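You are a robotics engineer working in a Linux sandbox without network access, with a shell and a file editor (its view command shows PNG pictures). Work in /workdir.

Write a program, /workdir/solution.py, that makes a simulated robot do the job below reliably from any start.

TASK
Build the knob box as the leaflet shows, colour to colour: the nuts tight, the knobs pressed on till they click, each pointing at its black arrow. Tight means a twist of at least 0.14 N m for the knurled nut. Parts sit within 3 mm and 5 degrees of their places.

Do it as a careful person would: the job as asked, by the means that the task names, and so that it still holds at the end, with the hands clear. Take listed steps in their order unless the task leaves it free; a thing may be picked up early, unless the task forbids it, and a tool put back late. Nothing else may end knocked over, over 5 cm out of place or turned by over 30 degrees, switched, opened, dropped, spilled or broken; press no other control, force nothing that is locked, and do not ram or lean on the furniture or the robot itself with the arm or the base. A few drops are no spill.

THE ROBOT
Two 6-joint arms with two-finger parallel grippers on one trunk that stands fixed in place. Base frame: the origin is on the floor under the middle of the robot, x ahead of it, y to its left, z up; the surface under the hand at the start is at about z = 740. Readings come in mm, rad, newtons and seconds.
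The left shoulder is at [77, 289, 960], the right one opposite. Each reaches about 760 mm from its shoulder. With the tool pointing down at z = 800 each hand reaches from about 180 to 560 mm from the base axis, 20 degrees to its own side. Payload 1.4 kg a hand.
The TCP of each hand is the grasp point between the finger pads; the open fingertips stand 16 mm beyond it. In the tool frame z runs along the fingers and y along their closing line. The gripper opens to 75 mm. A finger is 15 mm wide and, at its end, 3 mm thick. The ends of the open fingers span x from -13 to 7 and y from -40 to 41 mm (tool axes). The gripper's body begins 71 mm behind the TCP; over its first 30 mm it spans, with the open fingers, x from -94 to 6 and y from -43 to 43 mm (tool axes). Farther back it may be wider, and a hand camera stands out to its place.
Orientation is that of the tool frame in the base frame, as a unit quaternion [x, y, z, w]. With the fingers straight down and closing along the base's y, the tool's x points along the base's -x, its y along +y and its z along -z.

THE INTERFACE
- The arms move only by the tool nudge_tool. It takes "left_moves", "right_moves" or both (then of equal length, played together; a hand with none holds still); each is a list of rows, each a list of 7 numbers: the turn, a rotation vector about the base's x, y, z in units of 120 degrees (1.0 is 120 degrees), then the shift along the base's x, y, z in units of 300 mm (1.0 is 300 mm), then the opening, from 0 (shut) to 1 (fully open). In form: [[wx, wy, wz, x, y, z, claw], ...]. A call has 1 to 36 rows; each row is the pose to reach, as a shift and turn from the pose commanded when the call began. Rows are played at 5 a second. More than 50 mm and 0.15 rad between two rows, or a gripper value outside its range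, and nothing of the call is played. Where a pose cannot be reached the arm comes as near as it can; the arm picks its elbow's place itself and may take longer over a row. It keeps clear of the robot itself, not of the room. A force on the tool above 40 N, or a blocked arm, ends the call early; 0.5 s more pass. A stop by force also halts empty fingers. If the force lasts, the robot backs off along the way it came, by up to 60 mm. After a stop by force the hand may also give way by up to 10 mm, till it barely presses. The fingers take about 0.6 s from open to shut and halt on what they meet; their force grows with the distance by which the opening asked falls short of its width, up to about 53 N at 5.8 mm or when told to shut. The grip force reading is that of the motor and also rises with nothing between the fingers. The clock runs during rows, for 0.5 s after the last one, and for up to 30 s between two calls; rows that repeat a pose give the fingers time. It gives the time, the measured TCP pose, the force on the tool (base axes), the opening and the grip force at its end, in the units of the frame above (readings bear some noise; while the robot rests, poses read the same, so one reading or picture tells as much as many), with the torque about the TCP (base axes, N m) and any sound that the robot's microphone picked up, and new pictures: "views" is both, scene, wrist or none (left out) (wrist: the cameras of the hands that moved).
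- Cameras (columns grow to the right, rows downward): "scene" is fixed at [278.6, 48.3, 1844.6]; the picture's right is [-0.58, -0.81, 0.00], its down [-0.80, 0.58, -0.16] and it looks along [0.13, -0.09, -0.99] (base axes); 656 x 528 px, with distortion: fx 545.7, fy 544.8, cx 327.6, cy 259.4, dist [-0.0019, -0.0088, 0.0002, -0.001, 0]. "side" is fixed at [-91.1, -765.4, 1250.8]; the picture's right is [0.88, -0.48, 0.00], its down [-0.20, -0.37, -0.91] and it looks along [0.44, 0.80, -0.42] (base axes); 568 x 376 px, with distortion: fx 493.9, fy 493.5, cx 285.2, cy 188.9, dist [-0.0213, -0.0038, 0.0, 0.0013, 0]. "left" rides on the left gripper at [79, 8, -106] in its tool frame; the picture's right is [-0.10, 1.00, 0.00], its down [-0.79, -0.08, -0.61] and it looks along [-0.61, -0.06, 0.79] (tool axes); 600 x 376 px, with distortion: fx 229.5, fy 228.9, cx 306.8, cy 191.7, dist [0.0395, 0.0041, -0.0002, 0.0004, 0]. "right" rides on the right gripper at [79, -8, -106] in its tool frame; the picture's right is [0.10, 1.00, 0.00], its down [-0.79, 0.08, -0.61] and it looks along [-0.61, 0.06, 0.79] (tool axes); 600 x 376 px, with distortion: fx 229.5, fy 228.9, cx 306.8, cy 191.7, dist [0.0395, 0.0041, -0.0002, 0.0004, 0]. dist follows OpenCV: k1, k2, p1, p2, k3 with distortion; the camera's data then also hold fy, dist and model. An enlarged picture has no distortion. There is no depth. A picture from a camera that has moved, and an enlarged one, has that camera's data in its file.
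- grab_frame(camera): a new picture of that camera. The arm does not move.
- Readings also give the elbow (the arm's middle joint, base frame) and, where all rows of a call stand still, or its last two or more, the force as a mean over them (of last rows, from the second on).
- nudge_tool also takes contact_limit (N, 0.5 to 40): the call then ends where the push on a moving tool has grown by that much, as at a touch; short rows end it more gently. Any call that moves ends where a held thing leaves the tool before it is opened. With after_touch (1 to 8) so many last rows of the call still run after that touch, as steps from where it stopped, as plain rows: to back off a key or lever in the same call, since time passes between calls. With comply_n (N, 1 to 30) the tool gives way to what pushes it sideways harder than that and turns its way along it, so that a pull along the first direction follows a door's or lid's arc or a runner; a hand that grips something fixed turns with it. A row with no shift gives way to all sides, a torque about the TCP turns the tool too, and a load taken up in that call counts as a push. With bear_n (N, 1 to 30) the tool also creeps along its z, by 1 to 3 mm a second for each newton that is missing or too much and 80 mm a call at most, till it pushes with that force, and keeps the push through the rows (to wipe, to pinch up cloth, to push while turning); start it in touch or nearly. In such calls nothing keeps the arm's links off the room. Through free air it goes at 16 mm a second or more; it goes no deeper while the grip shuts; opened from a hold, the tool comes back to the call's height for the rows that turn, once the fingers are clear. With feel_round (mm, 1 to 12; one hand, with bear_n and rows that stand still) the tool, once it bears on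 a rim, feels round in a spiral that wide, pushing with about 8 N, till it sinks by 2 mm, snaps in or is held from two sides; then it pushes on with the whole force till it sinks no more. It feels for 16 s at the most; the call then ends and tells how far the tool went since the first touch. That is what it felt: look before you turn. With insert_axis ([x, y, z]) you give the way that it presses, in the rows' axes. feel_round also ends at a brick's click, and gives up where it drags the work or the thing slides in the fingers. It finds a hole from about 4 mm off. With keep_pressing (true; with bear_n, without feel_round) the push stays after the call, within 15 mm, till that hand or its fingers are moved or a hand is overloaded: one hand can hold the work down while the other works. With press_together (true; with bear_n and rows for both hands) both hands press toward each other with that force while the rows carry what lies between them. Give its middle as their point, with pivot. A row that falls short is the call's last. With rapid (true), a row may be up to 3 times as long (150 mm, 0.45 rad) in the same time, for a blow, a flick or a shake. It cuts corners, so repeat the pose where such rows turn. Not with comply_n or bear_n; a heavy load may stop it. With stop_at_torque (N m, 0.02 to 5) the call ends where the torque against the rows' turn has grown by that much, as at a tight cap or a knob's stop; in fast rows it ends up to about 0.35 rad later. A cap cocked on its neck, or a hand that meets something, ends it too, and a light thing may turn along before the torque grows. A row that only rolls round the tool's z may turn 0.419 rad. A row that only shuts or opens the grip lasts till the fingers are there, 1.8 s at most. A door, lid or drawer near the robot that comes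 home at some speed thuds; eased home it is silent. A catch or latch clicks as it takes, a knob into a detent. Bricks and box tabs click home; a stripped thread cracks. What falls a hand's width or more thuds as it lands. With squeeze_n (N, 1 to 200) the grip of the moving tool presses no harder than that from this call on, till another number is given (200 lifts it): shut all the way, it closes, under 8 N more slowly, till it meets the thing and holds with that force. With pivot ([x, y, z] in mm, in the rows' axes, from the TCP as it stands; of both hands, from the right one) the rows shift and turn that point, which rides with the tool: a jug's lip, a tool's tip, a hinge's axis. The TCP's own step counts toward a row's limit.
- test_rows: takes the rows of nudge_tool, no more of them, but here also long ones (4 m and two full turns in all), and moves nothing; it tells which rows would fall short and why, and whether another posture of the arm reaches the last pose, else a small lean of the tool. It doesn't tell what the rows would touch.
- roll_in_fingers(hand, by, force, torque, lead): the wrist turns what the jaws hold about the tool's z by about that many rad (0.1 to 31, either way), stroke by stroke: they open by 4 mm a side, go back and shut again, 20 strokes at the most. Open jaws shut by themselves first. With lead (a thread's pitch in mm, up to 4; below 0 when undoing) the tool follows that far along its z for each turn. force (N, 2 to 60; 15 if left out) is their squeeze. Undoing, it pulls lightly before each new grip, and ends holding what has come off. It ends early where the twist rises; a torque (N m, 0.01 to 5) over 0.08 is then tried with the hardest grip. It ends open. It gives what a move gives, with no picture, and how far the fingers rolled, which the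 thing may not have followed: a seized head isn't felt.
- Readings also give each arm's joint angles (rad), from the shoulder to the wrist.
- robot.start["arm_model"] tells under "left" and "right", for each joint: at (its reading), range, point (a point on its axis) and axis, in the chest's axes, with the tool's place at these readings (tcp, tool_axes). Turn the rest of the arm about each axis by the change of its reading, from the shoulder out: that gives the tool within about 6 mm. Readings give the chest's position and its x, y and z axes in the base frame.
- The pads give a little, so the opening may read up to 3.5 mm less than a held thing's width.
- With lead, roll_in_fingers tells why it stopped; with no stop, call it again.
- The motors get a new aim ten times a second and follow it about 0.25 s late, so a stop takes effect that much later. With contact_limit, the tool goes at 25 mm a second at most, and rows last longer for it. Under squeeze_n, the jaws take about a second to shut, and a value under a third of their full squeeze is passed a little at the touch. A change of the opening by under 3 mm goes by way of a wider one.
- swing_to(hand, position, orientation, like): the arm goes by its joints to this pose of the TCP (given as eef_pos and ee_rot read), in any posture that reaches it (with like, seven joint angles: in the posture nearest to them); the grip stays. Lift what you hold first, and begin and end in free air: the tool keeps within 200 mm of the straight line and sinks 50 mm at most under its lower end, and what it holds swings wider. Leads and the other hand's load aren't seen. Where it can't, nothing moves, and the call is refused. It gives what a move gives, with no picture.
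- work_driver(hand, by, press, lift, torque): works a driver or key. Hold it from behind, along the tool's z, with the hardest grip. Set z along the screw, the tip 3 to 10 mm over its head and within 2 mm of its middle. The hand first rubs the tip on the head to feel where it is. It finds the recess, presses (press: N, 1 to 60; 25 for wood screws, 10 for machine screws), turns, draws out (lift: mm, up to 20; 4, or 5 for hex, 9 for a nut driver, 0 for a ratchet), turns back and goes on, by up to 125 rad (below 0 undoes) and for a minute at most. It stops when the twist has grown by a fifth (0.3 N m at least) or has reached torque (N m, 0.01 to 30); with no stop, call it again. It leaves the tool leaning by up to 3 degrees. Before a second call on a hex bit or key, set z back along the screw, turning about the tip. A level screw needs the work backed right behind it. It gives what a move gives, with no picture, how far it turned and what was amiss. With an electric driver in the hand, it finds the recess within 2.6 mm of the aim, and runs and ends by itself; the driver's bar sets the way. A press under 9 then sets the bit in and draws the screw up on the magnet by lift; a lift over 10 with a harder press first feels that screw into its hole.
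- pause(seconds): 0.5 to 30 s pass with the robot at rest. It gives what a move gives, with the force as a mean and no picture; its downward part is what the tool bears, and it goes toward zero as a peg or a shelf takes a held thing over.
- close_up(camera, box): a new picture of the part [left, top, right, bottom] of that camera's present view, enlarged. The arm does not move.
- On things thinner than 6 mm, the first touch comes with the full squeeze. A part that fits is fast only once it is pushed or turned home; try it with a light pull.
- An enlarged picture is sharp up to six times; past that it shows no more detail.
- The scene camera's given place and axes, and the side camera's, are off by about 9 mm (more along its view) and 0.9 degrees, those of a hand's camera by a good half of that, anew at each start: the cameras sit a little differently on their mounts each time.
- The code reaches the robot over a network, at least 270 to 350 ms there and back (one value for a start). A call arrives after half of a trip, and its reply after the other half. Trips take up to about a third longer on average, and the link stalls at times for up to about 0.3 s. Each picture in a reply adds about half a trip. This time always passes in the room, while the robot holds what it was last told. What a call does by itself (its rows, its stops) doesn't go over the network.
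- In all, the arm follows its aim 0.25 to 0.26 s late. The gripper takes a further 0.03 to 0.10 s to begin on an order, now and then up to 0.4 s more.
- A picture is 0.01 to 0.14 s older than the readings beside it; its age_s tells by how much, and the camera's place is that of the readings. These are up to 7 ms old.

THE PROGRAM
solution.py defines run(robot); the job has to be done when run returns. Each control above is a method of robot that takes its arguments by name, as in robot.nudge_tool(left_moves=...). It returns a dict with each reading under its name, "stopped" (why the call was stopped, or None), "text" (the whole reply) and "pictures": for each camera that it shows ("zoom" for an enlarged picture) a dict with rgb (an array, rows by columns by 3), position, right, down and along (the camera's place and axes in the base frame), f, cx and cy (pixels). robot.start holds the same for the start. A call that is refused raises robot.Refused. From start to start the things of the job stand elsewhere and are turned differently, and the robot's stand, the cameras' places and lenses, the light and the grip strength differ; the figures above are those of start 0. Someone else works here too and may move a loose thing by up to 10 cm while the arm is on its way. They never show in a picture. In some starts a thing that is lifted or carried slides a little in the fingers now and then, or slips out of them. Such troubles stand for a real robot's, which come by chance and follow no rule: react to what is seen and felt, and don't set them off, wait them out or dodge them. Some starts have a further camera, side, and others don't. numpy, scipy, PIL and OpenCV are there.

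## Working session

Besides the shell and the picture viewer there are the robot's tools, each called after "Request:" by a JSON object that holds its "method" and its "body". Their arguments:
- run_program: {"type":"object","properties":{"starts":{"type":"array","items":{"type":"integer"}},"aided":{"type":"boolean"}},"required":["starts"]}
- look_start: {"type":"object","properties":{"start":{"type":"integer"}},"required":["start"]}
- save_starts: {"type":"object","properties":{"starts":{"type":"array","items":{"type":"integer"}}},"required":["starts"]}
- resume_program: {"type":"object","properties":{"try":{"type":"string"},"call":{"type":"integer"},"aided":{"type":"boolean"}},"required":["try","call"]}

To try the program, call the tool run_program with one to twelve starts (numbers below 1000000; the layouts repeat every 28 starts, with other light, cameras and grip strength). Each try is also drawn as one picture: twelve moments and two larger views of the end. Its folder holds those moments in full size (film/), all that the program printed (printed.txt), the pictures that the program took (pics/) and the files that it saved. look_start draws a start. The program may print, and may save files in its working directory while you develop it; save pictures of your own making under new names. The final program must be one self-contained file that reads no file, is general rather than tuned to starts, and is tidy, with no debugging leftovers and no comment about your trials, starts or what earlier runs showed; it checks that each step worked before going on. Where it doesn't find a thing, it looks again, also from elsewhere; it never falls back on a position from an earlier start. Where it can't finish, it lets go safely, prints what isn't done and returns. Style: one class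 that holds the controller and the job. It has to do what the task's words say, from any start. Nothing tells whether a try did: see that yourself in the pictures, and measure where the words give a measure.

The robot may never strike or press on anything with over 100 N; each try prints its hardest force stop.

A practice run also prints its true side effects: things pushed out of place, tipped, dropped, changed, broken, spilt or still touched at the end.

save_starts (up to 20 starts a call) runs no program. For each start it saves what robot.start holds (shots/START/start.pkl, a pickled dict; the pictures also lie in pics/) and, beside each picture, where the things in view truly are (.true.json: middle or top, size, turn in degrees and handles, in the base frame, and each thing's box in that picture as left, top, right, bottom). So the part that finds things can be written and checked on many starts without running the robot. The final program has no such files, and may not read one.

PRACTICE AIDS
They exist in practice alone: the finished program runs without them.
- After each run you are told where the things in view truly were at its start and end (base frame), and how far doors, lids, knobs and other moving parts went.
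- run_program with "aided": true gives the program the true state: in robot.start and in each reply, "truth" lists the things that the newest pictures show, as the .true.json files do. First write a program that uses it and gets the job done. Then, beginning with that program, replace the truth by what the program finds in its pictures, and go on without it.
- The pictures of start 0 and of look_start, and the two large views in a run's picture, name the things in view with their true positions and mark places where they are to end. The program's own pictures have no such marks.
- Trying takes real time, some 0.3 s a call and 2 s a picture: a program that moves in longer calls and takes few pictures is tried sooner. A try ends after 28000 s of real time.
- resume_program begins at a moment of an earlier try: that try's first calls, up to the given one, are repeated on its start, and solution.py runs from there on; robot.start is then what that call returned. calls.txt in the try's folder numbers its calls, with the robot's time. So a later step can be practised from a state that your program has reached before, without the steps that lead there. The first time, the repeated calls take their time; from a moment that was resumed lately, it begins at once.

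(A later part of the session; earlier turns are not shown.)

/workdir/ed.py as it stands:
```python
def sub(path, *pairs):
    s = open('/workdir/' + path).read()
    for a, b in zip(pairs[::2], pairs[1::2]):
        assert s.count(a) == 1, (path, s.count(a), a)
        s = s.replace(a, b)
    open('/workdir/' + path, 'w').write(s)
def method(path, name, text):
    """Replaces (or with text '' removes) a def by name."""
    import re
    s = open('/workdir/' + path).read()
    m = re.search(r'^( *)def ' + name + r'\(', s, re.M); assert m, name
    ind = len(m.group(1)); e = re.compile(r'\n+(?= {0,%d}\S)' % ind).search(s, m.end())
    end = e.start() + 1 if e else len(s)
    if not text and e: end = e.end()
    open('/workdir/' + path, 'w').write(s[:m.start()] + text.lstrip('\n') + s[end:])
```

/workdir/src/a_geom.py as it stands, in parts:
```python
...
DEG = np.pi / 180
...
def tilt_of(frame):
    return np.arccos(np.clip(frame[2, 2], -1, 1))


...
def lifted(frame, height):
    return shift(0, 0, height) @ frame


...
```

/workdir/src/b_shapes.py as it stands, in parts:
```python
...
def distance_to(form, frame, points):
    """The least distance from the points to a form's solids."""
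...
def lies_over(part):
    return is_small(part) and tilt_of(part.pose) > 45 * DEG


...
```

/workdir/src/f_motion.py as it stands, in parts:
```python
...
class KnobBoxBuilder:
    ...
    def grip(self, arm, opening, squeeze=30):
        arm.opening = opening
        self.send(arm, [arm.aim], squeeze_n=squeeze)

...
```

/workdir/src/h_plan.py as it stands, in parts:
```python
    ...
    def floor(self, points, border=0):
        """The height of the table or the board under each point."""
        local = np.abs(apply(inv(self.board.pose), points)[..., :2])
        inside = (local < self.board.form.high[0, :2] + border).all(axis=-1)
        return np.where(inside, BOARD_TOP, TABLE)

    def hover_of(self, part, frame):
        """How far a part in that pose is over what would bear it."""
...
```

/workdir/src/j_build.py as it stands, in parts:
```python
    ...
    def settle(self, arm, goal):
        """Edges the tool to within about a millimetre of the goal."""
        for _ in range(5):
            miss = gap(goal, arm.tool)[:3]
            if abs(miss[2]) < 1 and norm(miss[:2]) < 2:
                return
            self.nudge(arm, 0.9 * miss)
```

View /workdir/runs/034_start92/film.png

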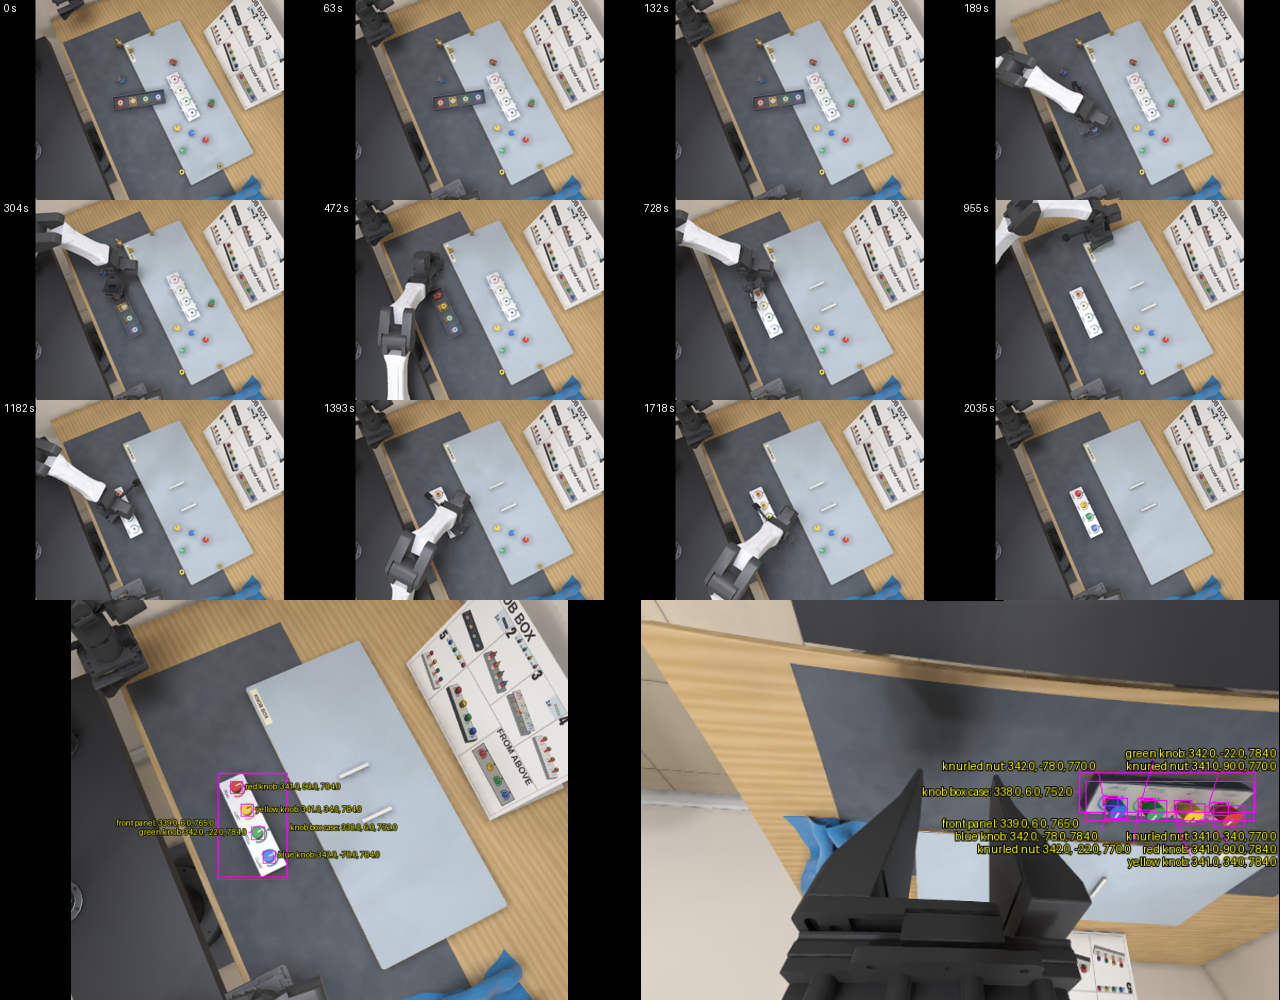

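```bash
cd /workdir && cat build.sh && wc -l src/* && grep -n "count < 200" src/*.py && grep -n "def crowd_costs" -A48 src/h_plan.py
```

```text
#!/bin/sh
cat src/*.py "$@" > solution.py && python3 -c "import ast;ast.parse(open('solution.py').read())" && wc -l solution.py
  113 src/a_geom.py
  284 src/b_shapes.py
  170 src/c_fit.py
  251 src/d_find.py
   88 src/e_kin.py
  235 src/f_motion.py
  196 src/g_see.py
  144 src/g_survey.py
  146 src/h_plan.py
  141 src/i_job.py
  173 src/j_build.py
  101 src/k_job.py
 2042 total
src/i_job.py:35:        if (not is_good(found) and (found.score < 0.62 or found.count < 200)
60:    def crowd_costs(self, part, frame, costs):
61-        """Those costs, with what the hand would come near at that pose."""
62-        hover = np.clip(self.hover_of(part, frame), -6, 0)
63-        near = [(p.form, p.pose) for p in self.parts
64-                if p is not part and p.pose is not None
65-                and norm(p.pose[:3, 3] - frame[:3, 3]) < p.form.reach + 200]
66-        for index, grasp in enumerate(grasps_of(part)):
67-            if np.isinf(costs[:, index]).all():
68-                continue
69-            skin, shut = (apply(frame @ grasp.tool, hand_skin(width))
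70-                          for width in (grasp.opening, grasp.width + 2.5))
71-            room = 0
72-            if ((skin[:, 2] - self.floor(skin)).min() > hover
73-                    and distance_to(part.form, frame, shut) > 0.8):
74-                room = min([40] + [distance_to(*n, skin) for n in near])
75-            costs[:, index] += 40 / room ** 2 if room > 1 else np.inf
76-        return costs
77-
78-    def free_places(self, part, attitude, wish, count):
79-        """Level, free places for a part, the nearest to a wish first."""
80-        grid = np.array(list(product(range(-100, 101, 20), range(-160, 161, 20))))
81-        places = []
82-        for offset in sorted(grid, key=norm):
83-            frame = pose(attitude, (*(wish + offset), 0))
84-            frame = lifted(frame, -self.hover_of(part, frame))
85-            skin = apply(frame, part.form.skin)
86-            if (self.floor(skin, 20).max() == self.floor(skin, -20).min()
87-                    and skin[:, 0].min() > 190
88-                    and self.room_round(skin, [part]) > 35
89-                    and (part is self.case
90-                         or distance_to(self.case.form, SITE, skin) > 39)):
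91-                places.append(frame)
92-                if len(places) == count:
93-                    break
94-        return places
95-
96-    def stages_for(self, part):
97-        """Poses in which a part can be put down to be gripped anew. One that
98-        lies over may be let go aslant, to drop onto its face or side."""
99-        spins = [turn(Z * yaw * DEG) for yaw in range(0, 360, 30)]
100-        if part is self.panel:
101-            return [self.board.pose @ shift(*RAILS - (0, 22), RAIL_TOP - TABLE)]
102-        if part is self.case:
103-            return [place for spin in spins for place in self.free_places(
104-                part, spin[:3, :3], SITE[:2, 3], 1)]
105-        tilt, hinge = tilt_of(part.pose), unit(np.cross(part.pose[:3, 2], Z))
106-        attitudes = [np.eye(3)]
107-        if lies_over(part):
108-            attitudes = [rot(hinge * (tilt - rest * DEG)) @ part.pose[:3, :3]
```

```bash
cd /workdir && grep -n "def seize" -A75 src/*.py | cut -d- -f2- | cut -c1-200
```

```text
src/i_job.py:75:    def seize(self, arm, part, grasp):
76-        tool = part.pose @ grasp.tool
77-        arm.opening = arm.release = grasp.opening
78-        self.follow(arm, straight(arm.tool, lifted(tool, 35))
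79-                    + straight(lifted(tool, 35), lifted(tool, grasp.touch)))
80-        if grasp.touch and (part.kind != 'nut' or tilt_of(part.pose) < 10 * DEG):
81-            if part.kind == 'pot' and not lies_over(part):
82-                self.grip(arm, grasp.width + 6)
83-            tool = lifted(tool, self.lower(arm, tool, beyond=8) - 1)
84-            if not is_near(arm.tool, tool, 3.5, 5):
85-                self.follow(arm, straight(arm.tool, tool))
86-        else:
87-            self.settle(arm, tool)
88-        self.grip(arm, 0, 30 if is_small(part) else HARDEST)
89-        if not -6.5 < arm.width - grasp.width < 2.5 + 2 * lies_over(part):
90-            raise RuntimeError(f'the fingers shut to {arm.width} mm '
91-                               f'on the {part.name}')
92-        arm.load, arm.hold = part, inv(arm.tool) @ part.pose
93-        arm.origin = arm.tool
94-
95-    def let_go(self, arm):
96-        """Opens the fingers a little and takes them away upward."""
97-        self.relax(arm)
98-        if arm.load:
99-            arm.load.pose = arm.tool @ arm.hold
100-        self.grip(arm, arm.release)
101-        arm.load = None
102-        self.follow(arm, straight(arm.tool, lifted(arm.tool, 40)))
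103-
104-    def put_down(self, arm, frame):
105-        part = arm.load
106-        goal = frame @ inv(arm.hold)
107-        self.travel(arm, lifted(goal, 25))
108-        self.follow(arm, straight(arm.tool, lifted(goal, 6)))
109-        self.lower(arm, goal, beyond=15)
110-        self.let_go(arm)
111-        if tilt_of(frame) < 45 * DEG:
112-            frame = levelled(frame)
113-        part.pose = lifted(frame, -self.hover_of(part, frame))
114-
115-    def bring(self, part, goals):
116-        """Picks a part up, on stages if need be, till it can reach a goal."""
117-        for _ in range(5):
118-            move = self.pick(part, goals)
119-            if move.final:
120-                return move
121-            self.put_down(move.arm, move.goal)
122-        raise RuntimeError(f'the {part.name} cannot be turned as it has to be')
123-
124-    def relocate(self, part, goals=()):
125-        """Moves a part to a goal; with none, upright to some free place."""
126-        move = self.bring(part, goals)
127-        self.put_down(move.arm, move.goal)
128-
129-    def watch(self, arm, *stops):
130-        """Turns a hand's camera on the box, clear of the other hand and its
131-        wrist, both where it is and at the stops that it is bound for."""
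132-        point = self.case.pose[:3, 3] + (0, 50 * arm.side, 35)
133-        postures = self.vantages(arm, point, (280, 360))
134-        corners = np.vstack([hand_corners(OPEN), arm.chain.wrist,
135-                             arm.chain.wrist - 70 * Z])
136-        taken = np.vstack([apply(tool, corners)
137-                           for tool in (self.other(arm).tool, *stops)])
138-        rooms = [norm(apply(tool, corners)[:, None] - taken, axis=2).min()
139-                 for tool in forward(arm.chain, postures)]
140-        worth = np.minimum(rooms, 150) - 30 * np.abs(postures[:, 5])
141-        self.travel(arm, forward(arm.chain, postures[worth.argmax()]), OPEN)
```

```bash
cd /workdir && cat src/f_motion.py && sed -n 1,74p src/i_job.py
```

```text
# ------------------------------------------------------ controller and job

CRUISE = TABLE + 72
TRIES = 6
# Here both hands can work on the box from straight above.
SITE = pose(rot(-Z * np.pi / 2), (345, 0, TABLE))
# The front top edge of the robot's stand (x, z), and the middle of the ball
# round the gripper that the robot keeps clear of it.
STAND, WRIST_BALL = (165, 860), (-49, 0, -88)


class KnobBoxBuilder:
    """Controls both arms and builds the box.

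    A step that doesn't work raises RuntimeError with what was seen or felt.
    """

    def __init__(self, robot):
        self.robot = robot
        self.random = np.random.default_rng(0)
        self.scene = self.eye_of('scene')
        self.arms = [self.arm_of('left', 1), self.arm_of('right', -1)]
        self.eyes = [*self.arms, self.scene]
        self.board = self.part_of('board', board_form())
        self.case = self.part_of('case', case_form())
        self.panel = self.part_of('panel', panel_form())
        self.pots = [self.part_of('pot', pot_form(c), c) for c in COLOURS]
        self.nuts = [self.part_of('nut', nut_form(), c) for c in COLOURS]
        self.knobs = [self.part_of('knob', knob_form(c), c) for c in COLOURS]
        self.parts = [self.case, *self.pots, self.panel, *self.nuts,
                      *self.knobs]
        self.marks = []
        self.note(robot.start)

    def eye_of(self, name, tool=np.eye(4)):
        picture = self.robot.start['pictures'][name]
        axes = np.array([picture[key] for key in ('right', 'down', 'along')])
        mount = inv(tool) @ pose(rot(rotvec(axes.T)), picture['position'])
        return Record(name=name, tool=tool, mount=mount, given=mount,
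                      f=picture['f'], joints=None, sightings=[],
                      centre=np.array([picture['cx'], picture['cy']]),
                      size=np.array(picture['rgb'].shape[1::-1]))

    def arm_of(self, name, side):
        start = self.robot.start
        arm = self.eye_of(name, self.reading(start, name))
        arm.nominal = chain_of(start['arm_model'][name],
                               np.array(start['chest position']))
        arm.chain = Record(**vars(arm.nominal))
        arm.aim = inverse(arm.nominal, arm.tool)[0]
        arm.side, arm.opening, arm.load, arm.hold = side, OPEN, None, None
        arm.strain, arm.release = 0, OPEN
        return arm

    @staticmethod
    def part_of(kind, form, colour=''):
        """A part is placed once it has been brought to its seat, and built
        once it has been seen to sit right."""
        seat = np.array([*SEATS.get(colour, (0, 0)), LEVELS.get(kind, 0)])
        return Record(name=f'{colour} {kind}'.strip(), kind=kind, colour=colour,
                      form=form, seat=seat, pose=None, last=None,
                      placed=False, built=False, clicked=False)

    @staticmethod
    def reading(reply, name):
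        return pose(Rotation.from_quat(reply[f'{name}_ee_rot']).as_matrix(),
                    reply[f'{name}_eef_pos'])

    def other(self, arm):
        return self.arms[arm.side > 0]

    # ------------------------------------------------------------- motion

    def note(self, reply):
        """Takes over the readings of a reply."""
        for arm in self.arms:
            arm.read = inverse(arm.nominal, self.reading(reply, arm.name))[0]
            arm.joints = arm.read - PLAY * np.tanh((arm.aim - arm.read) / 0.004)
            arm.tool = forward(arm.chain, arm.joints)
            arm.width = reply[f'{arm.name}_width']
            arm.force = np.array(reply.get(f'{arm.name}_mean force',
                                           reply[f'{arm.name}_ft_force']))
            arm.torque = np.array(reply[f'{arm.name}_ft_torque'])
        self.listen(reply)

    def listen(self, reply):
        """Credits a click to the knob that is being put on."""
        if 'snap' in reply['text'] or 'click' in reply['text']:
            for knob in self.knobs:
                knob.clicked |= knob.placed

    def swing(self, arm, joints):
        """Commands a posture outright, so that the command is known."""
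        goal = forward(arm.nominal, joints)
        arm.aim, arm.strain = joints, 0
        try:
            self.note(self.robot.swing_to(
                hand=arm.name, position=goal[:3, 3].tolist(),
                orientation=Rotation.from_matrix(
                    goal[:3, :3]).as_quat().tolist()))
        except self.robot.Refused:
            arm.aim = arm.read

    def send(self, arm, aims, **options):
        """Commands one posture after the other. Tells whether the stop on
        torque, if one is asked for, ended it."""
        rows = [arm.aim]
        for aim in np.clip(aims, *(arm.nominal.limits + (0.01, -0.01)).T):
            step = gap(*forward(arm.nominal, [aim, rows[-1]]))
            count = int(rows_for(step) / 1.1) + 1
            rows.extend(np.linspace(rows[-1], aim, count + 1)[1:])
        for first in range(0, len(rows) - 1, 36):
            batch = rows[first:first + 37]
            origin, *tools = forward(arm.nominal, batch)
            steps = np.array([gap(tool, origin) for tool in tools])
            moves = np.c_[steps[:, 3:] / (120 * DEG), steps[:, :3] / 300,
                          np.full(len(steps), arm.opening / OPEN)]
            reply = self.robot.nudge_tool(
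                **{f'{arm.name}_moves': moves.tolist()}, **options)
            arm.aim = batch[-1]
            self.note(reply)
            if reply['stopped']:
                self.swing(arm, arm.read)
                if 'torque grew' in reply['stopped']:
                    return True
                raise RuntimeError(reply['stopped'])
            if 'out of reach' in reply['text']:
                self.swing(arm, arm.read)
                raise RuntimeError(f'the {arm.name} arm fell short')
        return False

    def follow(self, arm, path, push=0.0, **options):
        """Moves the tool along poses, leading each joint by its friction
        and by what it takes to bear the load and to push down with so many
        newtons."""
        push -= WEIGHTS.get(arm.load and arm.load.kind, 0)
        postures, margins = inverse(arm.chain, np.array(path))
        if margins.min() < -0.35:
            raise RuntimeError(f'the way is out of the {arm.name} reach')
        slack = FRICTION + PLAY
        lead, aims = np.clip(arm.aim - arm.joints - arm.strain,
                             -2 * slack, 2 * slack), []
        for last, joints, tool in zip([arm.joints, *postures], postures, path):
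            share = 1 - np.exp(-((joints - last) / 0.001) ** 2)
            lead += share * (np.sign(joints - last) * slack - lead)
            arm.strain = push and -push / STIFFNESS * jacobian_of(
                arm.chain, joints, tool[:3, 3])[2]
            aims.append(joints + lead + arm.strain)
        return self.send(arm, aims, **options)

    def nudge(self, arm, *steps):
        """Moves the command by small steps, each counted from where it is."""
        aim = forward(arm.chain, arm.aim)
        path = np.array([moved(aim, np.r_[step, 0, 0, 0][:6]) for step in steps])
        self.send(arm, inverse(arm.chain, path)[0])

    def grip(self, arm, opening, squeeze=30):
        arm.opening = opening
        self.send(arm, [arm.aim], squeeze_n=squeeze)

    def raised(self, arm, tool):
        """The tool's pose, lifted till hand and load clear all parts and
        the robot's stand."""
        skin = hand_skin(OPEN)
        if arm.load:
            skin = np.vstack([skin, apply(arm.hold, arm.load.form.skin)])
        x, _, z = apply(tool, skin).T
        floor = np.interp(x - STAND[0], (10, 40), (STAND[1] + 35, CRUISE))
        return lifted(tool, max((floor - z).max(), 0))

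    def travel(self, arm, goal, opening=None):
        """Takes the tool over the top of everything to the goal."""
        start, end = self.raised(arm, arm.tool), self.raised(arm, goal)
        path = []
        if not is_near(start, arm.tool, 6, 1):
            path = straight(arm.tool, start)
            if opening not in (None, arm.opening):
                self.follow(arm, path)
                path = []
        a, b = inverse(arm.chain, np.array([start, end]))[0]
        marks = forward(arm.chain, np.linspace(a, b, 7))
        length = 6 * max(map(rows_for, map(gap, marks[1:], marks)))
        path += [self.raised(arm, forward(arm.chain, a + share * (b - a)))
                 for share in eased(length)]
        if not is_near(end, goal, 0.1, 1):
            path += straight(end, goal)
        arm.opening = opening or arm.opening
        self.follow(arm, path)
        if np.abs(arm.aim - arm.strain - arm.read).max() > 0.045:
            self.swing(arm, arm.aim)

    def park(self, arm, outward=0):
        rest = pose(DOWN, (210 + abs(outward) / 5, (330 + outward) * arm.side,
                           TABLE + 220))
        if not is_near(arm.tool, rest, 40, 12):
            self.travel(arm, rest)

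    def park_both(self, outward=0):
        """Parks the arms, the one that is nearer to the middle first."""
        for arm in sorted(self.arms, key=lambda arm: arm.tool[1, 3] * arm.side):
            self.park(arm, outward)

    def lower(self, arm, goal, entry=0.0, beyond=0.0):
        """Steps down to the goal, steering sideways by the readings.

        The steps are short from a little over the height `entry` on. The
        tool goes up to `beyond` mm past the goal, and stops once it is held
        up. Gives the tool's height over the goal.
        """
        level, held = arm.tool[2, 3], False
        while not held and arm.tool[2, 3] - level < 18:
            miss, before = gap(goal, arm.tool), arm.tool[2, 3]
            if miss[2] > beyond - 1.5:
                break
            step = np.clip(miss * (0.7, 0.7, 0, 0.4, 0.4, 0.6), -4, 4)
            step[2] = -np.clip((-miss[2] - entry) / 3.5, 3, 8)
            level += step[2]
            self.nudge(arm, step)
            held = arm.force[2] > (3.5 if before - arm.tool[2, 3] < 1 else 7)
        return arm.tool[2, 3] - goal[2, 3]

    def wiggle(self, arm, goal, radius):
        """Rubs the load in circles round its place, with a light push."""
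        centre = lifted(goal, arm.tool[2, 3] - goal[2, 3])
        radii = radius * np.r_[np.linspace(0.4, 1, 24), np.linspace(1, 0, 9)]
        self.follow(arm, [shift(*rot(Z * row * np.pi / 6)[0] * r) @ centre
                          for row, r in enumerate(radii)], push=4)
        self.relax(arm)

    def relax(self, arm):
        """Takes the push off the tool."""
        arm.strain = 0
        self.send(arm, np.linspace(arm.aim, arm.read, 3)[1:])

    # ----------------------------------------------------------- handling

    def look(self, eye, part, search=12, loose=False):
        """Finds a part near where it is thought to be. A loose one may also
        lie another way round."""
        view = self.shoot(eye, apply(part.pose, part.form.skin), search + 4)
        covers, middle = self.covers(part), apply(part.pose, part.form.middle)
        rounds = [self.scattered(part, 2, 1, 4),
                  self.scattered(part, 6, 8 if is_small(part) else 4, 30)]
        if loose and is_small(part):
            rounds[0] += lying_at(part, middle, True)
            rounds.append(lying_at(part, middle, False))
        finds = []
        for guesses in rounds:
            finds.append(find_part(view, part, guesses, search, covers))
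            if merit(finds[-1]) > SURE:
                break
        found = max(finds, key=merit)
        if loose and part.kind == 'knob':
            flipped = found.pose @ shift(0, 0, 18) @ turn(X * np.pi)
            found = max(found, find_part(view, part, [flipped], 3, covers),
                        key=merit)
        if is_good(found):
            flat = loose and tilt_of(found.pose) < 3 * DEG
            part.pose = levelled(found.pose) if flat else found.pose
        return is_good(found)

    def look_at_box(self, eye, part):
        """Finds the box anew, as seen round the place of a part."""
        view = self.shoot(eye, apply(self.seat_of(part), part.form.skin),
                          15 if part is self.panel else 60)
        found = find(view, self.case.form, self.scattered(self.case, 2, 0.7, 6),
                     15, self.covers(self.case))
        if (not is_good(found) and (found.score < 0.62 or found.count < 200)
                or tilt_of(found.pose) > 6 * DEG):
            raise RuntimeError('the box is not where it was')
        self.case.pose = (levelled(found.pose @ shift(*part.seat))
                          @ shift(*-part.seat))

    def add_to_box(self, part):
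        """From now on the part counts as a piece of the case's shape."""
        part.built, part.pose = True, None
        self.case.form = joined([self.case.form, part.form],
                                [np.zeros(3), part.seat])

    def check_hold(self, arm, eye):
        """Finds how the part in a hand sits between the fingers."""
        part = arm.load
        for angle in (0, 20, -20):
            part.pose = (arm.tool @ shift(0, 0, TIP) @ turn(Y * angle * DEG)
                         @ shift(0, 0, -TIP) @ arm.hold)
            if self.look(eye, part, 10):
                arm.hold = inv(arm.tool) @ part.pose
                return
        raise RuntimeError(f'the {part.name} is not seen in the fingers')

    def pick(self, part, goals):
        """Picks a part up so that it can get to one of the goals."""
        move = None
        for _ in range(5):
            looked, move = move, self.plan(part, goals, move)
            arm, tool = move.arm, part.pose @ move.grasp.tool
            if looked and is_near(arm.tool, lifted(tool, 45), 12, 12):
                break
            self.park(self.other(arm))
            self.travel(arm, lifted(tool, 45), max(move.grasp.opening, 45))
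            if not self.look(arm, part, 25, loose=True):
                raise RuntimeError(f'the {part.name} is not where it was')
        else:
            raise RuntimeError(f'the {part.name} looks different each time')
        self.seize(arm, part, move.grasp)
        return move
```

```bash
cd /workdir && cat src/j_build.py src/k_job.py && sed -n 1,59p src/h_plan.py && sed -n 108,146p src/h_plan.py
```

```text
    # ----------------------------------------------------------- building

    def fit_in(self, part):
        """Puts a part in its place; a nut only onto the start of its thread.
        Gives the hand whose camera shows it there."""
        spins = range(0, 360, 60 if part.kind == 'nut' else 360)
        move = self.bring(part, [self.seat_of(part) @ turn(Z * spin * DEG)
                                 for spin in spins])
        arm, eye, (entry, rest) = move.arm, move.arm, ENTRIES[part.kind]
        place = inv(self.case.pose) @ move.goal
        above = lifted(move.goal, entry + 22) @ inv(arm.hold)
        on_shaft = part.kind != 'pot' and self.offset_of(part) < 9
        if part is self.panel:
            eye = self.other(arm)
            self.watch(eye, above)
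        if not on_shaft:
            if eye is not arm:
                self.look_at_box(eye, part)
            self.travel(arm, above)
        part.placed = True
        goal = self.line_up(arm, eye, place)
        if on_shaft:
            self.follow(arm, straight(arm.tool, lifted(
                goal, arm.tool[2, 3] - goal[2, 3])))
        height = self.lower(arm, goal, entry, beyond=6)
        for radius in (5, 8, 11, 8, 11, 5, 13, 8, 11):
            if height < rest + 3.5:
                break
            if eye is arm and abs(height - entry) < 3 and radius < 11:
                goal = self.line_up(arm, eye, place, entry)
                above = lifted(goal, entry + 20)
                self.follow(arm, straight(arm.tool, above)
                            + straight(above, lifted(above, -8)))
            else:
                self.wiggle(arm, goal, radius)
            height = self.lower(arm, goal, entry, beyond=6)
        if height > rest + 7:
            raise RuntimeError(f'the {part.name} does not go down')
        if part.kind == 'knob':
            self.press(arm)
        self.let_go(arm)
        return eye

    def line_up(self, arm, eye, place, height=None):
        """Gives the tool's pose that has its load at a place on the box.

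        A known height over that place settles how far the load is from the
        camera, which a picture tells least well.
        """
        part = arm.load
        self.check_hold(arm, eye)
        if eye is arm:
            self.look_at_box(eye, part)
        goal = self.case.pose @ place
        if height:
            sight = (part.pose - eye.tool @ eye.mount)[:3, 3]
            rise = goal[2, 3] + height - part.pose[2, 3]
            arm.hold = inv(arm.tool) @ shift(*sight * rise / sight[2]) @ part.pose
        goal = goal @ inv(arm.hold)
        if inverse(arm.chain, goal)[1] < -0.08:
            raise RuntimeError(f'the {part.name} has turned in the fingers')
        return goal

    def press(self, arm):
        """Presses the knob in the hand on till it clicks."""
        self.grip(arm, 0, HARDEST)
        for push in (10, 20, 30):
            self.follow(arm, [arm.tool] * 5, push)
            if arm.load.clicked:
                return

    def sits_right(self, eye, part, height=0):
        """Whether a part is seen in its place, or up to so much over it."""
        part.pose = lifted(self.seat_of(part), height)
        if part is not self.panel:
            self.look_at_box(eye, part)
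        part.pose = seat = lifted(self.seat_of(part), height)
        part.placed = self.look(eye, part)
        if not part.placed:
            raise RuntimeError(f'the {part.name} is not seen in its place')
        middle = shift(*part.form.middle)
        miss = gap(part.pose @ middle, seat @ middle)
        if part is self.panel:
            # It hides the case, but only on the shafts can it lie so low.
            return miss[2] < 5 and norm(miss[:2]) < 20 and norm(miss[3:5]) < 3 * DEG
        sight = unit(seat[:3, 3] - (eye.tool @ eye.mount)[:3, 3])
        asides = np.cross(miss[:3] + np.linspace(0, height * Z), sight)
        return norm(asides, axis=1).min() < 2.5 and (
            part.kind == 'nut'
            or norm(miss[3:5]) < 5 * DEG and abs(miss[5]) < 4 * DEG)

    def wrench(self, nut, angle, height):
        """The tool's pose round a nut, its tips so high over the panel."""
        return (self.seat_of(nut) @ pose(rot(Z * angle) @ DOWN, Z * height)
                @ shift(1, 0, -TIP))

    def sweep_for(self, nut):
        """The arm that can turn a nut farthest, from and to which angle."""
        sweeps = []
        for arm in self.arms:
            x, y, _ = apply(inv(self.seat_of(nut)), arm.chain.foot)
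            angles = np.arctan2(-y, -x) + np.arange(120, -121, -5) * DEG
            tools = np.array([self.wrench(nut, a, 20) for a in angles])
            free = inverse(arm.chain, tools)[1] > 0.12
            runs = np.split(angles, np.flatnonzero(~free))
            sweeps.append((arm, max(runs, key=len)[1:], np.hypot(x, y)))
        arm, angles, _ = max(sweeps, key=lambda s: len(s[1]) - s[2] / 20)
        if len(angles) < 12:
            raise RuntimeError(f'no hand can turn the {nut.name}')
        return arm, angles[0], angles[-1]

    def twist(self, arm, nut, start, end, height, **options):
        shares = eased(abs(end - start) / 0.13)
        return self.follow(arm, [self.wrench(nut, start + share * (end - start),
                                             height) for share in shares],
                           **options)

    def tighten(self, nut):
        """Screws a nut down, stroke by stroke. It is tight once a fresh grip
        meets the full twist straight away."""
        if not nut.built:
            self.mount(nut)
        arm, first, last = self.sweep_for(nut)
        self.park(self.other(arm))
        self.travel(arm, self.wrench(nut, first, 40), 32)
        self.look_at_box(arm, nut)
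        touch = self.lower(arm, self.wrench(nut, first, 0), 5, 8)
        if abs(touch) > 6:
            raise RuntimeError(f'the fingers do not get round the {nut.name}')
        level, angle, careful = arm.tool[2, 3] + 3.3, first, 0
        arm.release = 48
        for _ in range(int(60 / (first - last)) + 4):
            height = level - self.wrench(nut, angle, 0)[2, 3]
            self.settle(arm, self.wrench(nut, angle, height))
            self.grip(arm, 0, HARDEST)
            if abs(arm.width - 19.5) > 2.5:
                nut.built = False
                raise RuntimeError(f'the fingers missed the {nut.name}')
            gripped, tight = angle, False
            while angle > last + 3 * DEG and not tight:
                if careful:
                    self.twist(arm, nut, angle, angle - 5 * DEG, height, push=2)
                    careful, angle = careful - 1, angle - 5 * DEG
                elif self.twist(arm, nut, angle, last, height, push=3,
                                stop_at_torque=TIGHT):
                    turned = inv(self.wrench(nut, (first + last) / 2, 0))
                    angle = (first + last) / 2 + yaw_of(arm.tool @ turned)
                    careful = 6
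                else:
                    angle = last
                tight = arm.torque[2] > TIGHT
            self.relax(arm)
            self.grip(arm, 30)
            if tight and gripped - angle < 11 * DEG:
                self.let_go(arm)
                if not self.sits_right(arm, nut):
                    raise RuntimeError(f'the {nut.name} is stuck half way')
                return self.add_to_box(nut)
            careful = 6 if tight else careful
            if angle < last + 30 * DEG:
                self.twist(arm, nut, angle, first, height + 1)
                self.look_at_box(arm, nut)
                angle = first
        raise RuntimeError(f'the {nut.name} does not get tight')

    def settle(self, arm, goal):
        """Edges the tool to within about a millimetre of the goal."""
        for _ in range(5):
            miss = gap(goal, arm.tool)[:3]
            if abs(miss[2]) < 1 and norm(miss[:2]) < 2:
                return
            self.nudge(arm, 0.9 * miss)

    # ------------------------------------------------------------ the job

    def survey_all(self):
        """Finds all that isn't in the box yet, and shares out the nuts."""
        for part in self.parts:
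            if part.placed:
                part.pose = None
        self.survey([part for part in self.parts if not part.placed])
        nuts = [nut for nut in self.nuts if not nut.placed]
        poses = sorted((nut.pose for nut in nuts),
                       key=lambda p: np.inf if p is None else -p[1, 3])
        for nut, frame in zip(nuts, poses):
            nut.pose = frame

    def site_case(self):
        """Stands the case flat on the table, where the hands work best."""
        if self.case.pose is None:
            raise RuntimeError('the case is not found')
        skin = apply(self.case.pose, self.case.form.skin)
        if (is_near(self.case.pose, SITE, 40, 12)
                and self.floor(skin, 4).max() == TABLE):
            return
        for part in self.parts[1:]:
            if part.pose is not None and distance_to(
                    self.case.form, SITE, apply(part.pose, part.form.skin)) < 28:
                self.relocate(part)
        self.relocate(self.case, [SITE])

    def prepare_case(self):
        self.site_case()
        self.calibrate(self.case, 3)

    def mount(self, part):
        """Puts a part in its place and makes sure that it sits there. One
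        that is found nowhere else is looked for in its place."""
        self.site_case()
        for tries in range(4):
            if part.pose is None or part.placed and not tries:
                eye = self.arms[int(part.seat[0] > 0)]
                self.watch(eye)
            else:
                if lies_over(part) or (part is self.panel
                                       and 9 < self.offset_of(part) < 50):
                    self.relocate(part)
                eye = self.fit_in(part)
            if part.kind == 'nut':
                if self.sits_right(eye, part, THREAD):
                    part.built, part.pose = True, None
                    return
            elif self.sits_right(eye, part) and (part.clicked
                                                 or part.kind != 'knob'):
                self.add_to_box(part)
                return
        raise RuntimeError(f'the {part.name} does not sit right')

    def withdraw(self):
        """Puts back what the hands hold, and parks them."""
        for arm in sorted(self.arms, key=lambda arm: bool(arm.load)):
            if arm.load:
                self.relax(arm)
            if arm.opening == 0 and arm.width > 3:
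                if arm.load:
                    arm.load.placed = False
                    self.travel(arm, lifted(arm.origin, 15))
                    self.lower(arm, arm.origin, 15, 5)
                self.let_go(arm)
            arm.load = None
            self.park(arm)

    def attempt(self, step, *arguments):
        """Does a step. After a mishap it looks round and tries again."""
        for tries in range(TRIES):
            try:
                if tries:
                    self.withdraw()
                    self.survey_all()
                step(*arguments)
                return True
            except (RuntimeError, self.robot.Refused) as mishap:
                print(f'Mishap: {mishap}')
        return False

    def build(self):
        steps = [('finding the board', self.find_board),
                 ('calibrating', self.calibrate, self.panel, 5),
                 ('finding the parts', self.survey_all),
                 ('standing the case ready', self.prepare_case)]
        steps += [(f'fitting the {part.name}',
                   self.tighten if part.kind == 'nut' else self.mount, part)
                  for part in self.parts[1:]]
        while steps and self.attempt(*steps[0][1:]):
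            steps.pop(0)
        left = [step[0] for step in steps]
        if not self.attempt(self.withdraw):
            left.append('parking the hands')
        print('Not done: ' + ', '.join(left) if left else 'The box is built.')


def run(robot):
    KnobBoxBuilder(robot).build()

    # ----------------------------------------------------------- planning

    def seat_of(self, part):
        """Where a part belongs, as the case stands now."""
        return self.case.pose @ shift(*part.seat)

    def offset_of(self, part):
        """How far a part is from its place, seen from above."""
        return norm(gap(part.pose, self.seat_of(part))[:2])

    def floor(self, points, border=0):
        """The height of the table or the board under each point."""
        local = np.abs(apply(inv(self.board.pose), points)[..., :2])
        inside = (local < self.board.form.high[0, :2] + border).all(axis=-1)
        return np.where(inside, BOARD_TOP, TABLE)

    def hover_of(self, part, frame):
        """How far a part in that pose is over what would bear it."""
        place = apply(inv(self.board.pose), frame[:3, 3])[:2]
        if part is self.panel and (np.abs(place - RAILS) < (50, 38)).all():
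            return frame[2, 3] - RAIL_TOP
        if part is self.panel and self.covers_case(frame):
            return 0
        skin = apply(frame, part.form.skin)
        for large, top in ((self.panel, 3), (self.case, 12 + 14 * self.panel.built)):
            if is_small(part) and large.pose is not None:
                local = apply(inv(large.pose), skin)
                if (np.abs(local.mean(axis=0)) < large.form.high[0])[:2].all():
                    return local[:, 2].min() - top
        return (skin[:, 2] - self.floor(skin)).min()

    def room_round(self, points, ignored=()):
        """The least distance from the points to any part."""
        return min([40] + [
            distance_to(p.form, p.pose, points) for p in self.parts
            if p.pose is not None and not any(p is q for q in ignored)])

    def reach_costs(self, part, frames):
        """What it costs to hold a part so: by its pose, arm and grasp."""
        grasps = grasps_of(part)
        tools = np.array(frames)[:, None] @ np.array([g.tool for g in grasps])
        lean = np.arccos(np.clip(-tools[..., 2, 2], -1, 1))
        base = (np.array([g.cost for g in grasps]) + (lean / 0.6) ** 2
                + 10 * np.maximum(tools[..., 2, 0], 0) ** 2)
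        lowest = (tools[..., 2, :3] @ hand_corners(grasps[-1].opening).T
                  + tools[..., 2, 3:]).min(axis=-1)
        feet = [[apply(f, part.form.skin)[:, 2].min()] for f in frames]
        base[lowest - feet < -10 * (part.kind == 'panel')] += 40
        costs = []
        for arm in self.arms:
            joints, margin = inverse(arm.chain, tools)
            margin = np.minimum(margin, inverse(arm.chain, lifted(tools, 70))[1])
            cost = (base + 0.2 / np.clip(margin, 0.01, 0.5)
                    + (joints[..., 5] / 2) ** 2 + (joints[..., 0] / 2) ** 2)
            costs.append(np.where(
                (margin > 0.06) & self.has_room(arm, tools, 0), cost, np.inf))
        return np.stack(costs, axis=1)

            attitudes = [rot(hinge * (tilt - rest * DEG)) @ part.pose[:3, :3]
                         for rest in (30, 90, 118)]
        stages = [place @ spin @ pose(attitude)
                  for wish in np.array([(330, -220), (330, 220), (250, 0)])
                  for place in self.free_places(part, np.eye(3), wish, 1)
                  for spin in spins for attitude in attitudes]
        return [lifted(s, -self.hover_of(part, s)) for s in stages]

    def plan(self, part, goals, favourite=None):
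        """The first move on the cheapest way of a part to one of the goals,
        or, with none, to any stage where it comes to stand upright.

        The way may lead over stages, where the part is gripped anew.
        """
        frames = [*goals, *self.stages_for(part)]
        costs, grasps = self.reach_costs(part, frames), grasps_of(part)
        low, high = LEANS[part.kind]
        release = 8 * (part.kind in ('nut', 'panel'))
        for goal, cost in zip(goals, costs):
            cost[:, [not low <= g.lean <= high for g in grasps]] = np.inf
            self.crowd_costs(part, lifted(goal, release), cost)
        costs = costs.reshape(len(frames), -1)
        ends = [i < len(goals) if goals else tilt_of(frame) < 45 * DEG
                for i, frame in enumerate(frames)]
        rest = np.where(ends, 0, np.inf)
        for _ in range(4):
            onward = (costs + rest[:, None]).min(axis=0)
            rest = np.minimum(rest, (costs + onward).min(axis=1) + 4)
        total = onward + self.crowd_costs(
            part, part.pose, self.reach_costs(part, [part.pose])[0]).ravel()
        if favourite:
            total -= 1.5 * (np.arange(len(total)) == favourite.index)
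        index = total.argmin()
        if np.isinf(total[index]):
            raise RuntimeError(f'no hand can get at the {part.name}')
        stop = (costs[:, index] + rest).argmin()
        return Record(index=index, arm=self.arms[index // len(grasps)],
                      grasp=grasps[index % len(grasps)], goal=frames[stop],
                      final=ends[stop])
```

```bash
cd /workdir && mkdir -p bak && cp -r src bak/src_034 && python3 - <<'E'
from ed import sub
sub('src/i_job.py','found.count < 200','found.count < 120')
sub('src/h_plan.py',"hover = np.clip(self.hover_of(part, frame), -6, 0)","hover = min(self.hover_of(part, frame), 0)")
sub('src/h_plan.py','''            room = 0
            if ((skin[:, 2] - self.floor(skin)).min() > hover
                    and distance_to(part.form, frame, shut) > 0.8):
                room = min([40] + [distance_to(*n, skin) for n in near])
            costs[:, index] += 40 / room ** 2 if room > 1 else np.inf
''','''            room, sunk = 0, (self.floor(skin) - skin[:, 2]).max()
            if sunk < -hover and distance_to(part.form, frame, shut) > 0.8:
                room = min([40] + [distance_to(*n, skin) for n in near])
            costs[:, index] += (40 / room ** 2 + 5 * max(sunk - 6, 0)
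                                if room > 1 else np.inf)
''')
sub('src/i_job.py','''            if part.kind == 'pot' and not lies_over(part):
                self.grip(arm, grasp.width + 6)
''','''            if part.kind == 'pot' and not lies_over(part):
                if tilt_of(part.pose) > 10 * DEG:
                    self.settle(arm, lifted(tool, grasp.touch))
                self.grip(arm, grasp.width + 6)
''')
E
export OMP_NUM_THREADS=1 OPENBLAS_NUM_THREADS=1; ./build.sh; time python3 dry.py 0 1 2 3 4 5 6 7 8 9 10 11 12 13 14 15 16 17 18 19 2>&1 | tail -25 | cut -c1-220
```

```text
2044 solution.py
left 230.0
left 230.0
right 230.0
right 230.00000000000003
0 bpot:l0 case:r-10 rpot:r40> rpot:l0 ypot:l0 gpot:l0 bpot:l0 panel:l20 rnut:l0 ynut:l27> ynut:l0 gnut:r0 bnut:r0 rknob:r20> rknob:l0 yknob:r10 gknob:r0 bknob:r0 9s
1 yknob:r0 case:l0 rpot:l0 ypot:l27 gpot:l27 bpot:l10 panel:l20 rnut:l0 ynut:l0 gnut:r0 bnut:r0 rknob:r10 yknob:r0 gknob:r0 bknob:r10 7s
2 gknob:l0 case:r10 rpot:l0 ypot:l0 gpot:l0 bpot:l34> bpot:r0 panel:l40 rnut:l0 ynut:l0 gnut:r80 gnut:l0 bnut:r0 rknob:r20> rknob:r10 yknob:r0 gknob:l0 bknob:r27> bknob:r0 8s
3 rpot:l40> rpot:l0 ypot:l20 gpot:l0 bpot:l20 panel:r27 rnut:l0 ynut:l0 gnut:r0 bnut:r0 rknob:r10 yknob:r0 gknob:r20> gknob:r0 bknob:r0 7s
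4 ypot:l0 case:l0 rpot:l0 ypot:l0 gpot:l10 bpot:l27 panel:l10 rnut:l0 ynut:l0 gnut:r0 bnut:r0 rknob:r20> rknob:r10 yknob:r0 gknob:r0 bknob:r27> bknob:r0 8s
5 gpot:l0 case:r0 rpot:l0 ypot:l34> ypot:l0 gpot:l0 bpot:l10 panel:r27 rnut:l0 ynut:l0 gnut:r0 bnut:r0 rknob:r20> rknob:l0 yknob:r0 gknob:r0 bknob:r20> bknob:r0 8s
6 gknob:r0 case:l0 rpot:l0 ypot:l0 gpot:r20 bpot:l0 panel:l45 rnut:l0 ynut:l0 gnut:r0 bnut:r0 rknob:r10 yknob:r0 gknob:r0 bknob:r0 6s
7 rpot:l0 yknob:r0 case:l40 rpot:l0 ypot:l0 gpot:l0 bpot:l27 panel:l27 rnut:l0 ynut:l20> ynut:l0 gnut:r0 bnut:r0 rknob:r10 yknob:r0 gknob:r0 bknob:r10 8s
8 bpot:l0 case:l0 rpot:l34 ypot:l20 gpot:r45> gpot:r0 bpot:l0 panel:r45 rnut:l20> rnut:l0 ynut:l0 gnut:r0 bnut:r20> bnut:r0 rknob:r20> rknob:r10 yknob:r0 gknob:r0 bknob:r10 7s
9 case:r0 rpot:l20 ypot:l34 gpot:l0 bpot:l0 panel:r27 rnut:l0 ynut:l0 gnut:r0 bnut:r0 rknob:r10 yknob:r0 gknob:r0 bknob:r10 6s
10 gpot:l0 case:r0 rpot:l10 ypot:l0 gpot:l0 bpot:l0 panel:r27 rnut:l0 ynut:l0 gnut:r0 bnut:r0 rknob:r0 yknob:r0 gknob:r0 bknob:r0 6s
11 case:r0 rpot:l27 ypot:l-10 gpot:r10 bpot:l45> bpot:r0 panel:l45 rnut:l0 ynut:l27> ynut:l0 gnut:r0 bnut:r0 rknob:r20> rknob:l0 yknob:r27> yknob:r0 gknob:r80 gknob:l0 bknob:r0 8s
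12 rpot:l0 yknob:r0 case:l10 rpot:l0 ypot:r40> ypot:l0 gpot:l0 bpot:l34 panel:l27 rnut:l0 ynut:l0 gnut:r0 bnut:r0 rknob:r10 yknob:r0 gknob:r0 bknob:r10 7s
13 case:l0> case:r0 rpot:r20 ypot:l45> ypot:l0 gpot:l27 bpot:l10 panel:l45 rnut:l0 ynut:l350 ynut:l0 gnut:r0 bnut:r27> bnut:r0 rknob:r0 yknob:r10 gknob:r0 bknob:r0 7s
14 yknob:l0 case:l34> case:l0 rpot:l0 ypot:l0 gpot:l10 bpot:l10 panel:l10 rnut:l0 ynut:l0 gnut:r0 bnut:r0 rknob:l27> rknob:l0 yknob:l0 gknob:r0 bknob:l0 7s
15 gpot:l0 yknob:r0 case:l20 rpot:l0 ypot:l20 gpot:l0 bpot:l45> bpot:r0 panel:l45 rnut:l0 ynut:l80 ynut:r0 gnut:r0 bnut:r0 rknob:r10 yknob:r0 gknob:r0 bknob:r20> bknob:r0 6s
16 yknob:r0 case:l0 rpot:r45> rpot:l0 ypot:l0 gpot:l0 bpot:l20 panel:l45 rnut:l20> rnut:l0 ynut:l20> ynut:l0 gnut:r20> gnut:r0 bnut:r0 rknob:r10 yknob:r0 gknob:r0 bknob:r0 7s
17 case:l0 rpot:l34 ypot:l-10 gpot:l0 bpot:l10 panel:l45 rnut:l0 ynut:l0 gnut:r20> gnut:r0 bnut:r20> bnut:r0 rknob:r27> rknob:l0 yknob:r0 gknob:r0 bknob:r27> bknob:r0 6s
18 yknob:r0 gknob:r0 case:l0 rpot:l0 ypot:l20 gpot:l0 bpot:l10 panel:l20 rnut:l0 ynut:l20> ynut:l0 gnut:r0 bnut:r0 rknob:r10 yknob:r0 gknob:r0 bknob:r0 6s
19 case:r0 rpot:l34 ypot:l0 gpot:l0 bpot:l0 panel:l20 rnut:l0 ynut:l20> ynut:l0 gnut:r0 bnut:r0 rknob:r10 yknob:r10 gknob:r0 bknob:r20> bknob:r0 6s
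real	2m23.335s
user	2m22.058s
sys	0m0.455s
```

```bash
cd /workdir && ./build.sh && grep -nE "truth|open\(|log\(|imwrite|\.save" solution.py; python3 -m pyflakes solution.py 2>&1 | head; sed -n 1,40p solution.py
```

```text
2044 solution.py
404:    logs = np.log(picture['rgb'].astype(np.float32) + 16)
788:    maps = {colour: np.log(np.clip(disc_mean(streak, 21) / 0.002, 1, 100))
803:    dy, dx = np.gradient(np.log(plan.rgb + 16.0), axis=(0, 1))
814:    logs = np.log(plan.rgb + 16.0) - np.log(cv2.medianBlur(plan.rgb, 41) + 16.0)
python3.13: No module named pyflakes
"""Builds the knob box: case, potentiometers, panel, nuts and knobs.

Lengths are in mm, angles in rad. A pose is a 4 x 4 matrix. Every part is
found by fitting its shape to enlarged pictures, and every step is checked
the same way before the next one begins.
"""
from functools import cache
from itertools import product
from types import SimpleNamespace as Record

import cv2
import numpy as np
from numpy.linalg import inv, norm
from scipy.optimize import least_squares
from scipy.spatial import ConvexHull
from scipy.spatial.transform import Rotation

# ---------------------------------------------------------------- geometry

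X, Y, Z = np.eye(3)
DEG = np.pi / 180
DOWN = np.diag([-1.0, 1.0, -1.0])


def unit(v):
    return v / np.maximum(norm(v, axis=-1, keepdims=True), 1e-9)


def rot(vector):
    return Rotation.from_rotvec(vector).as_matrix()


def rotvec(matrix):
    return Rotation.from_matrix(matrix).as_rotvec()


def wrap(angle):
    return (angle + np.pi) % (2 * np.pi) - np.pi
```

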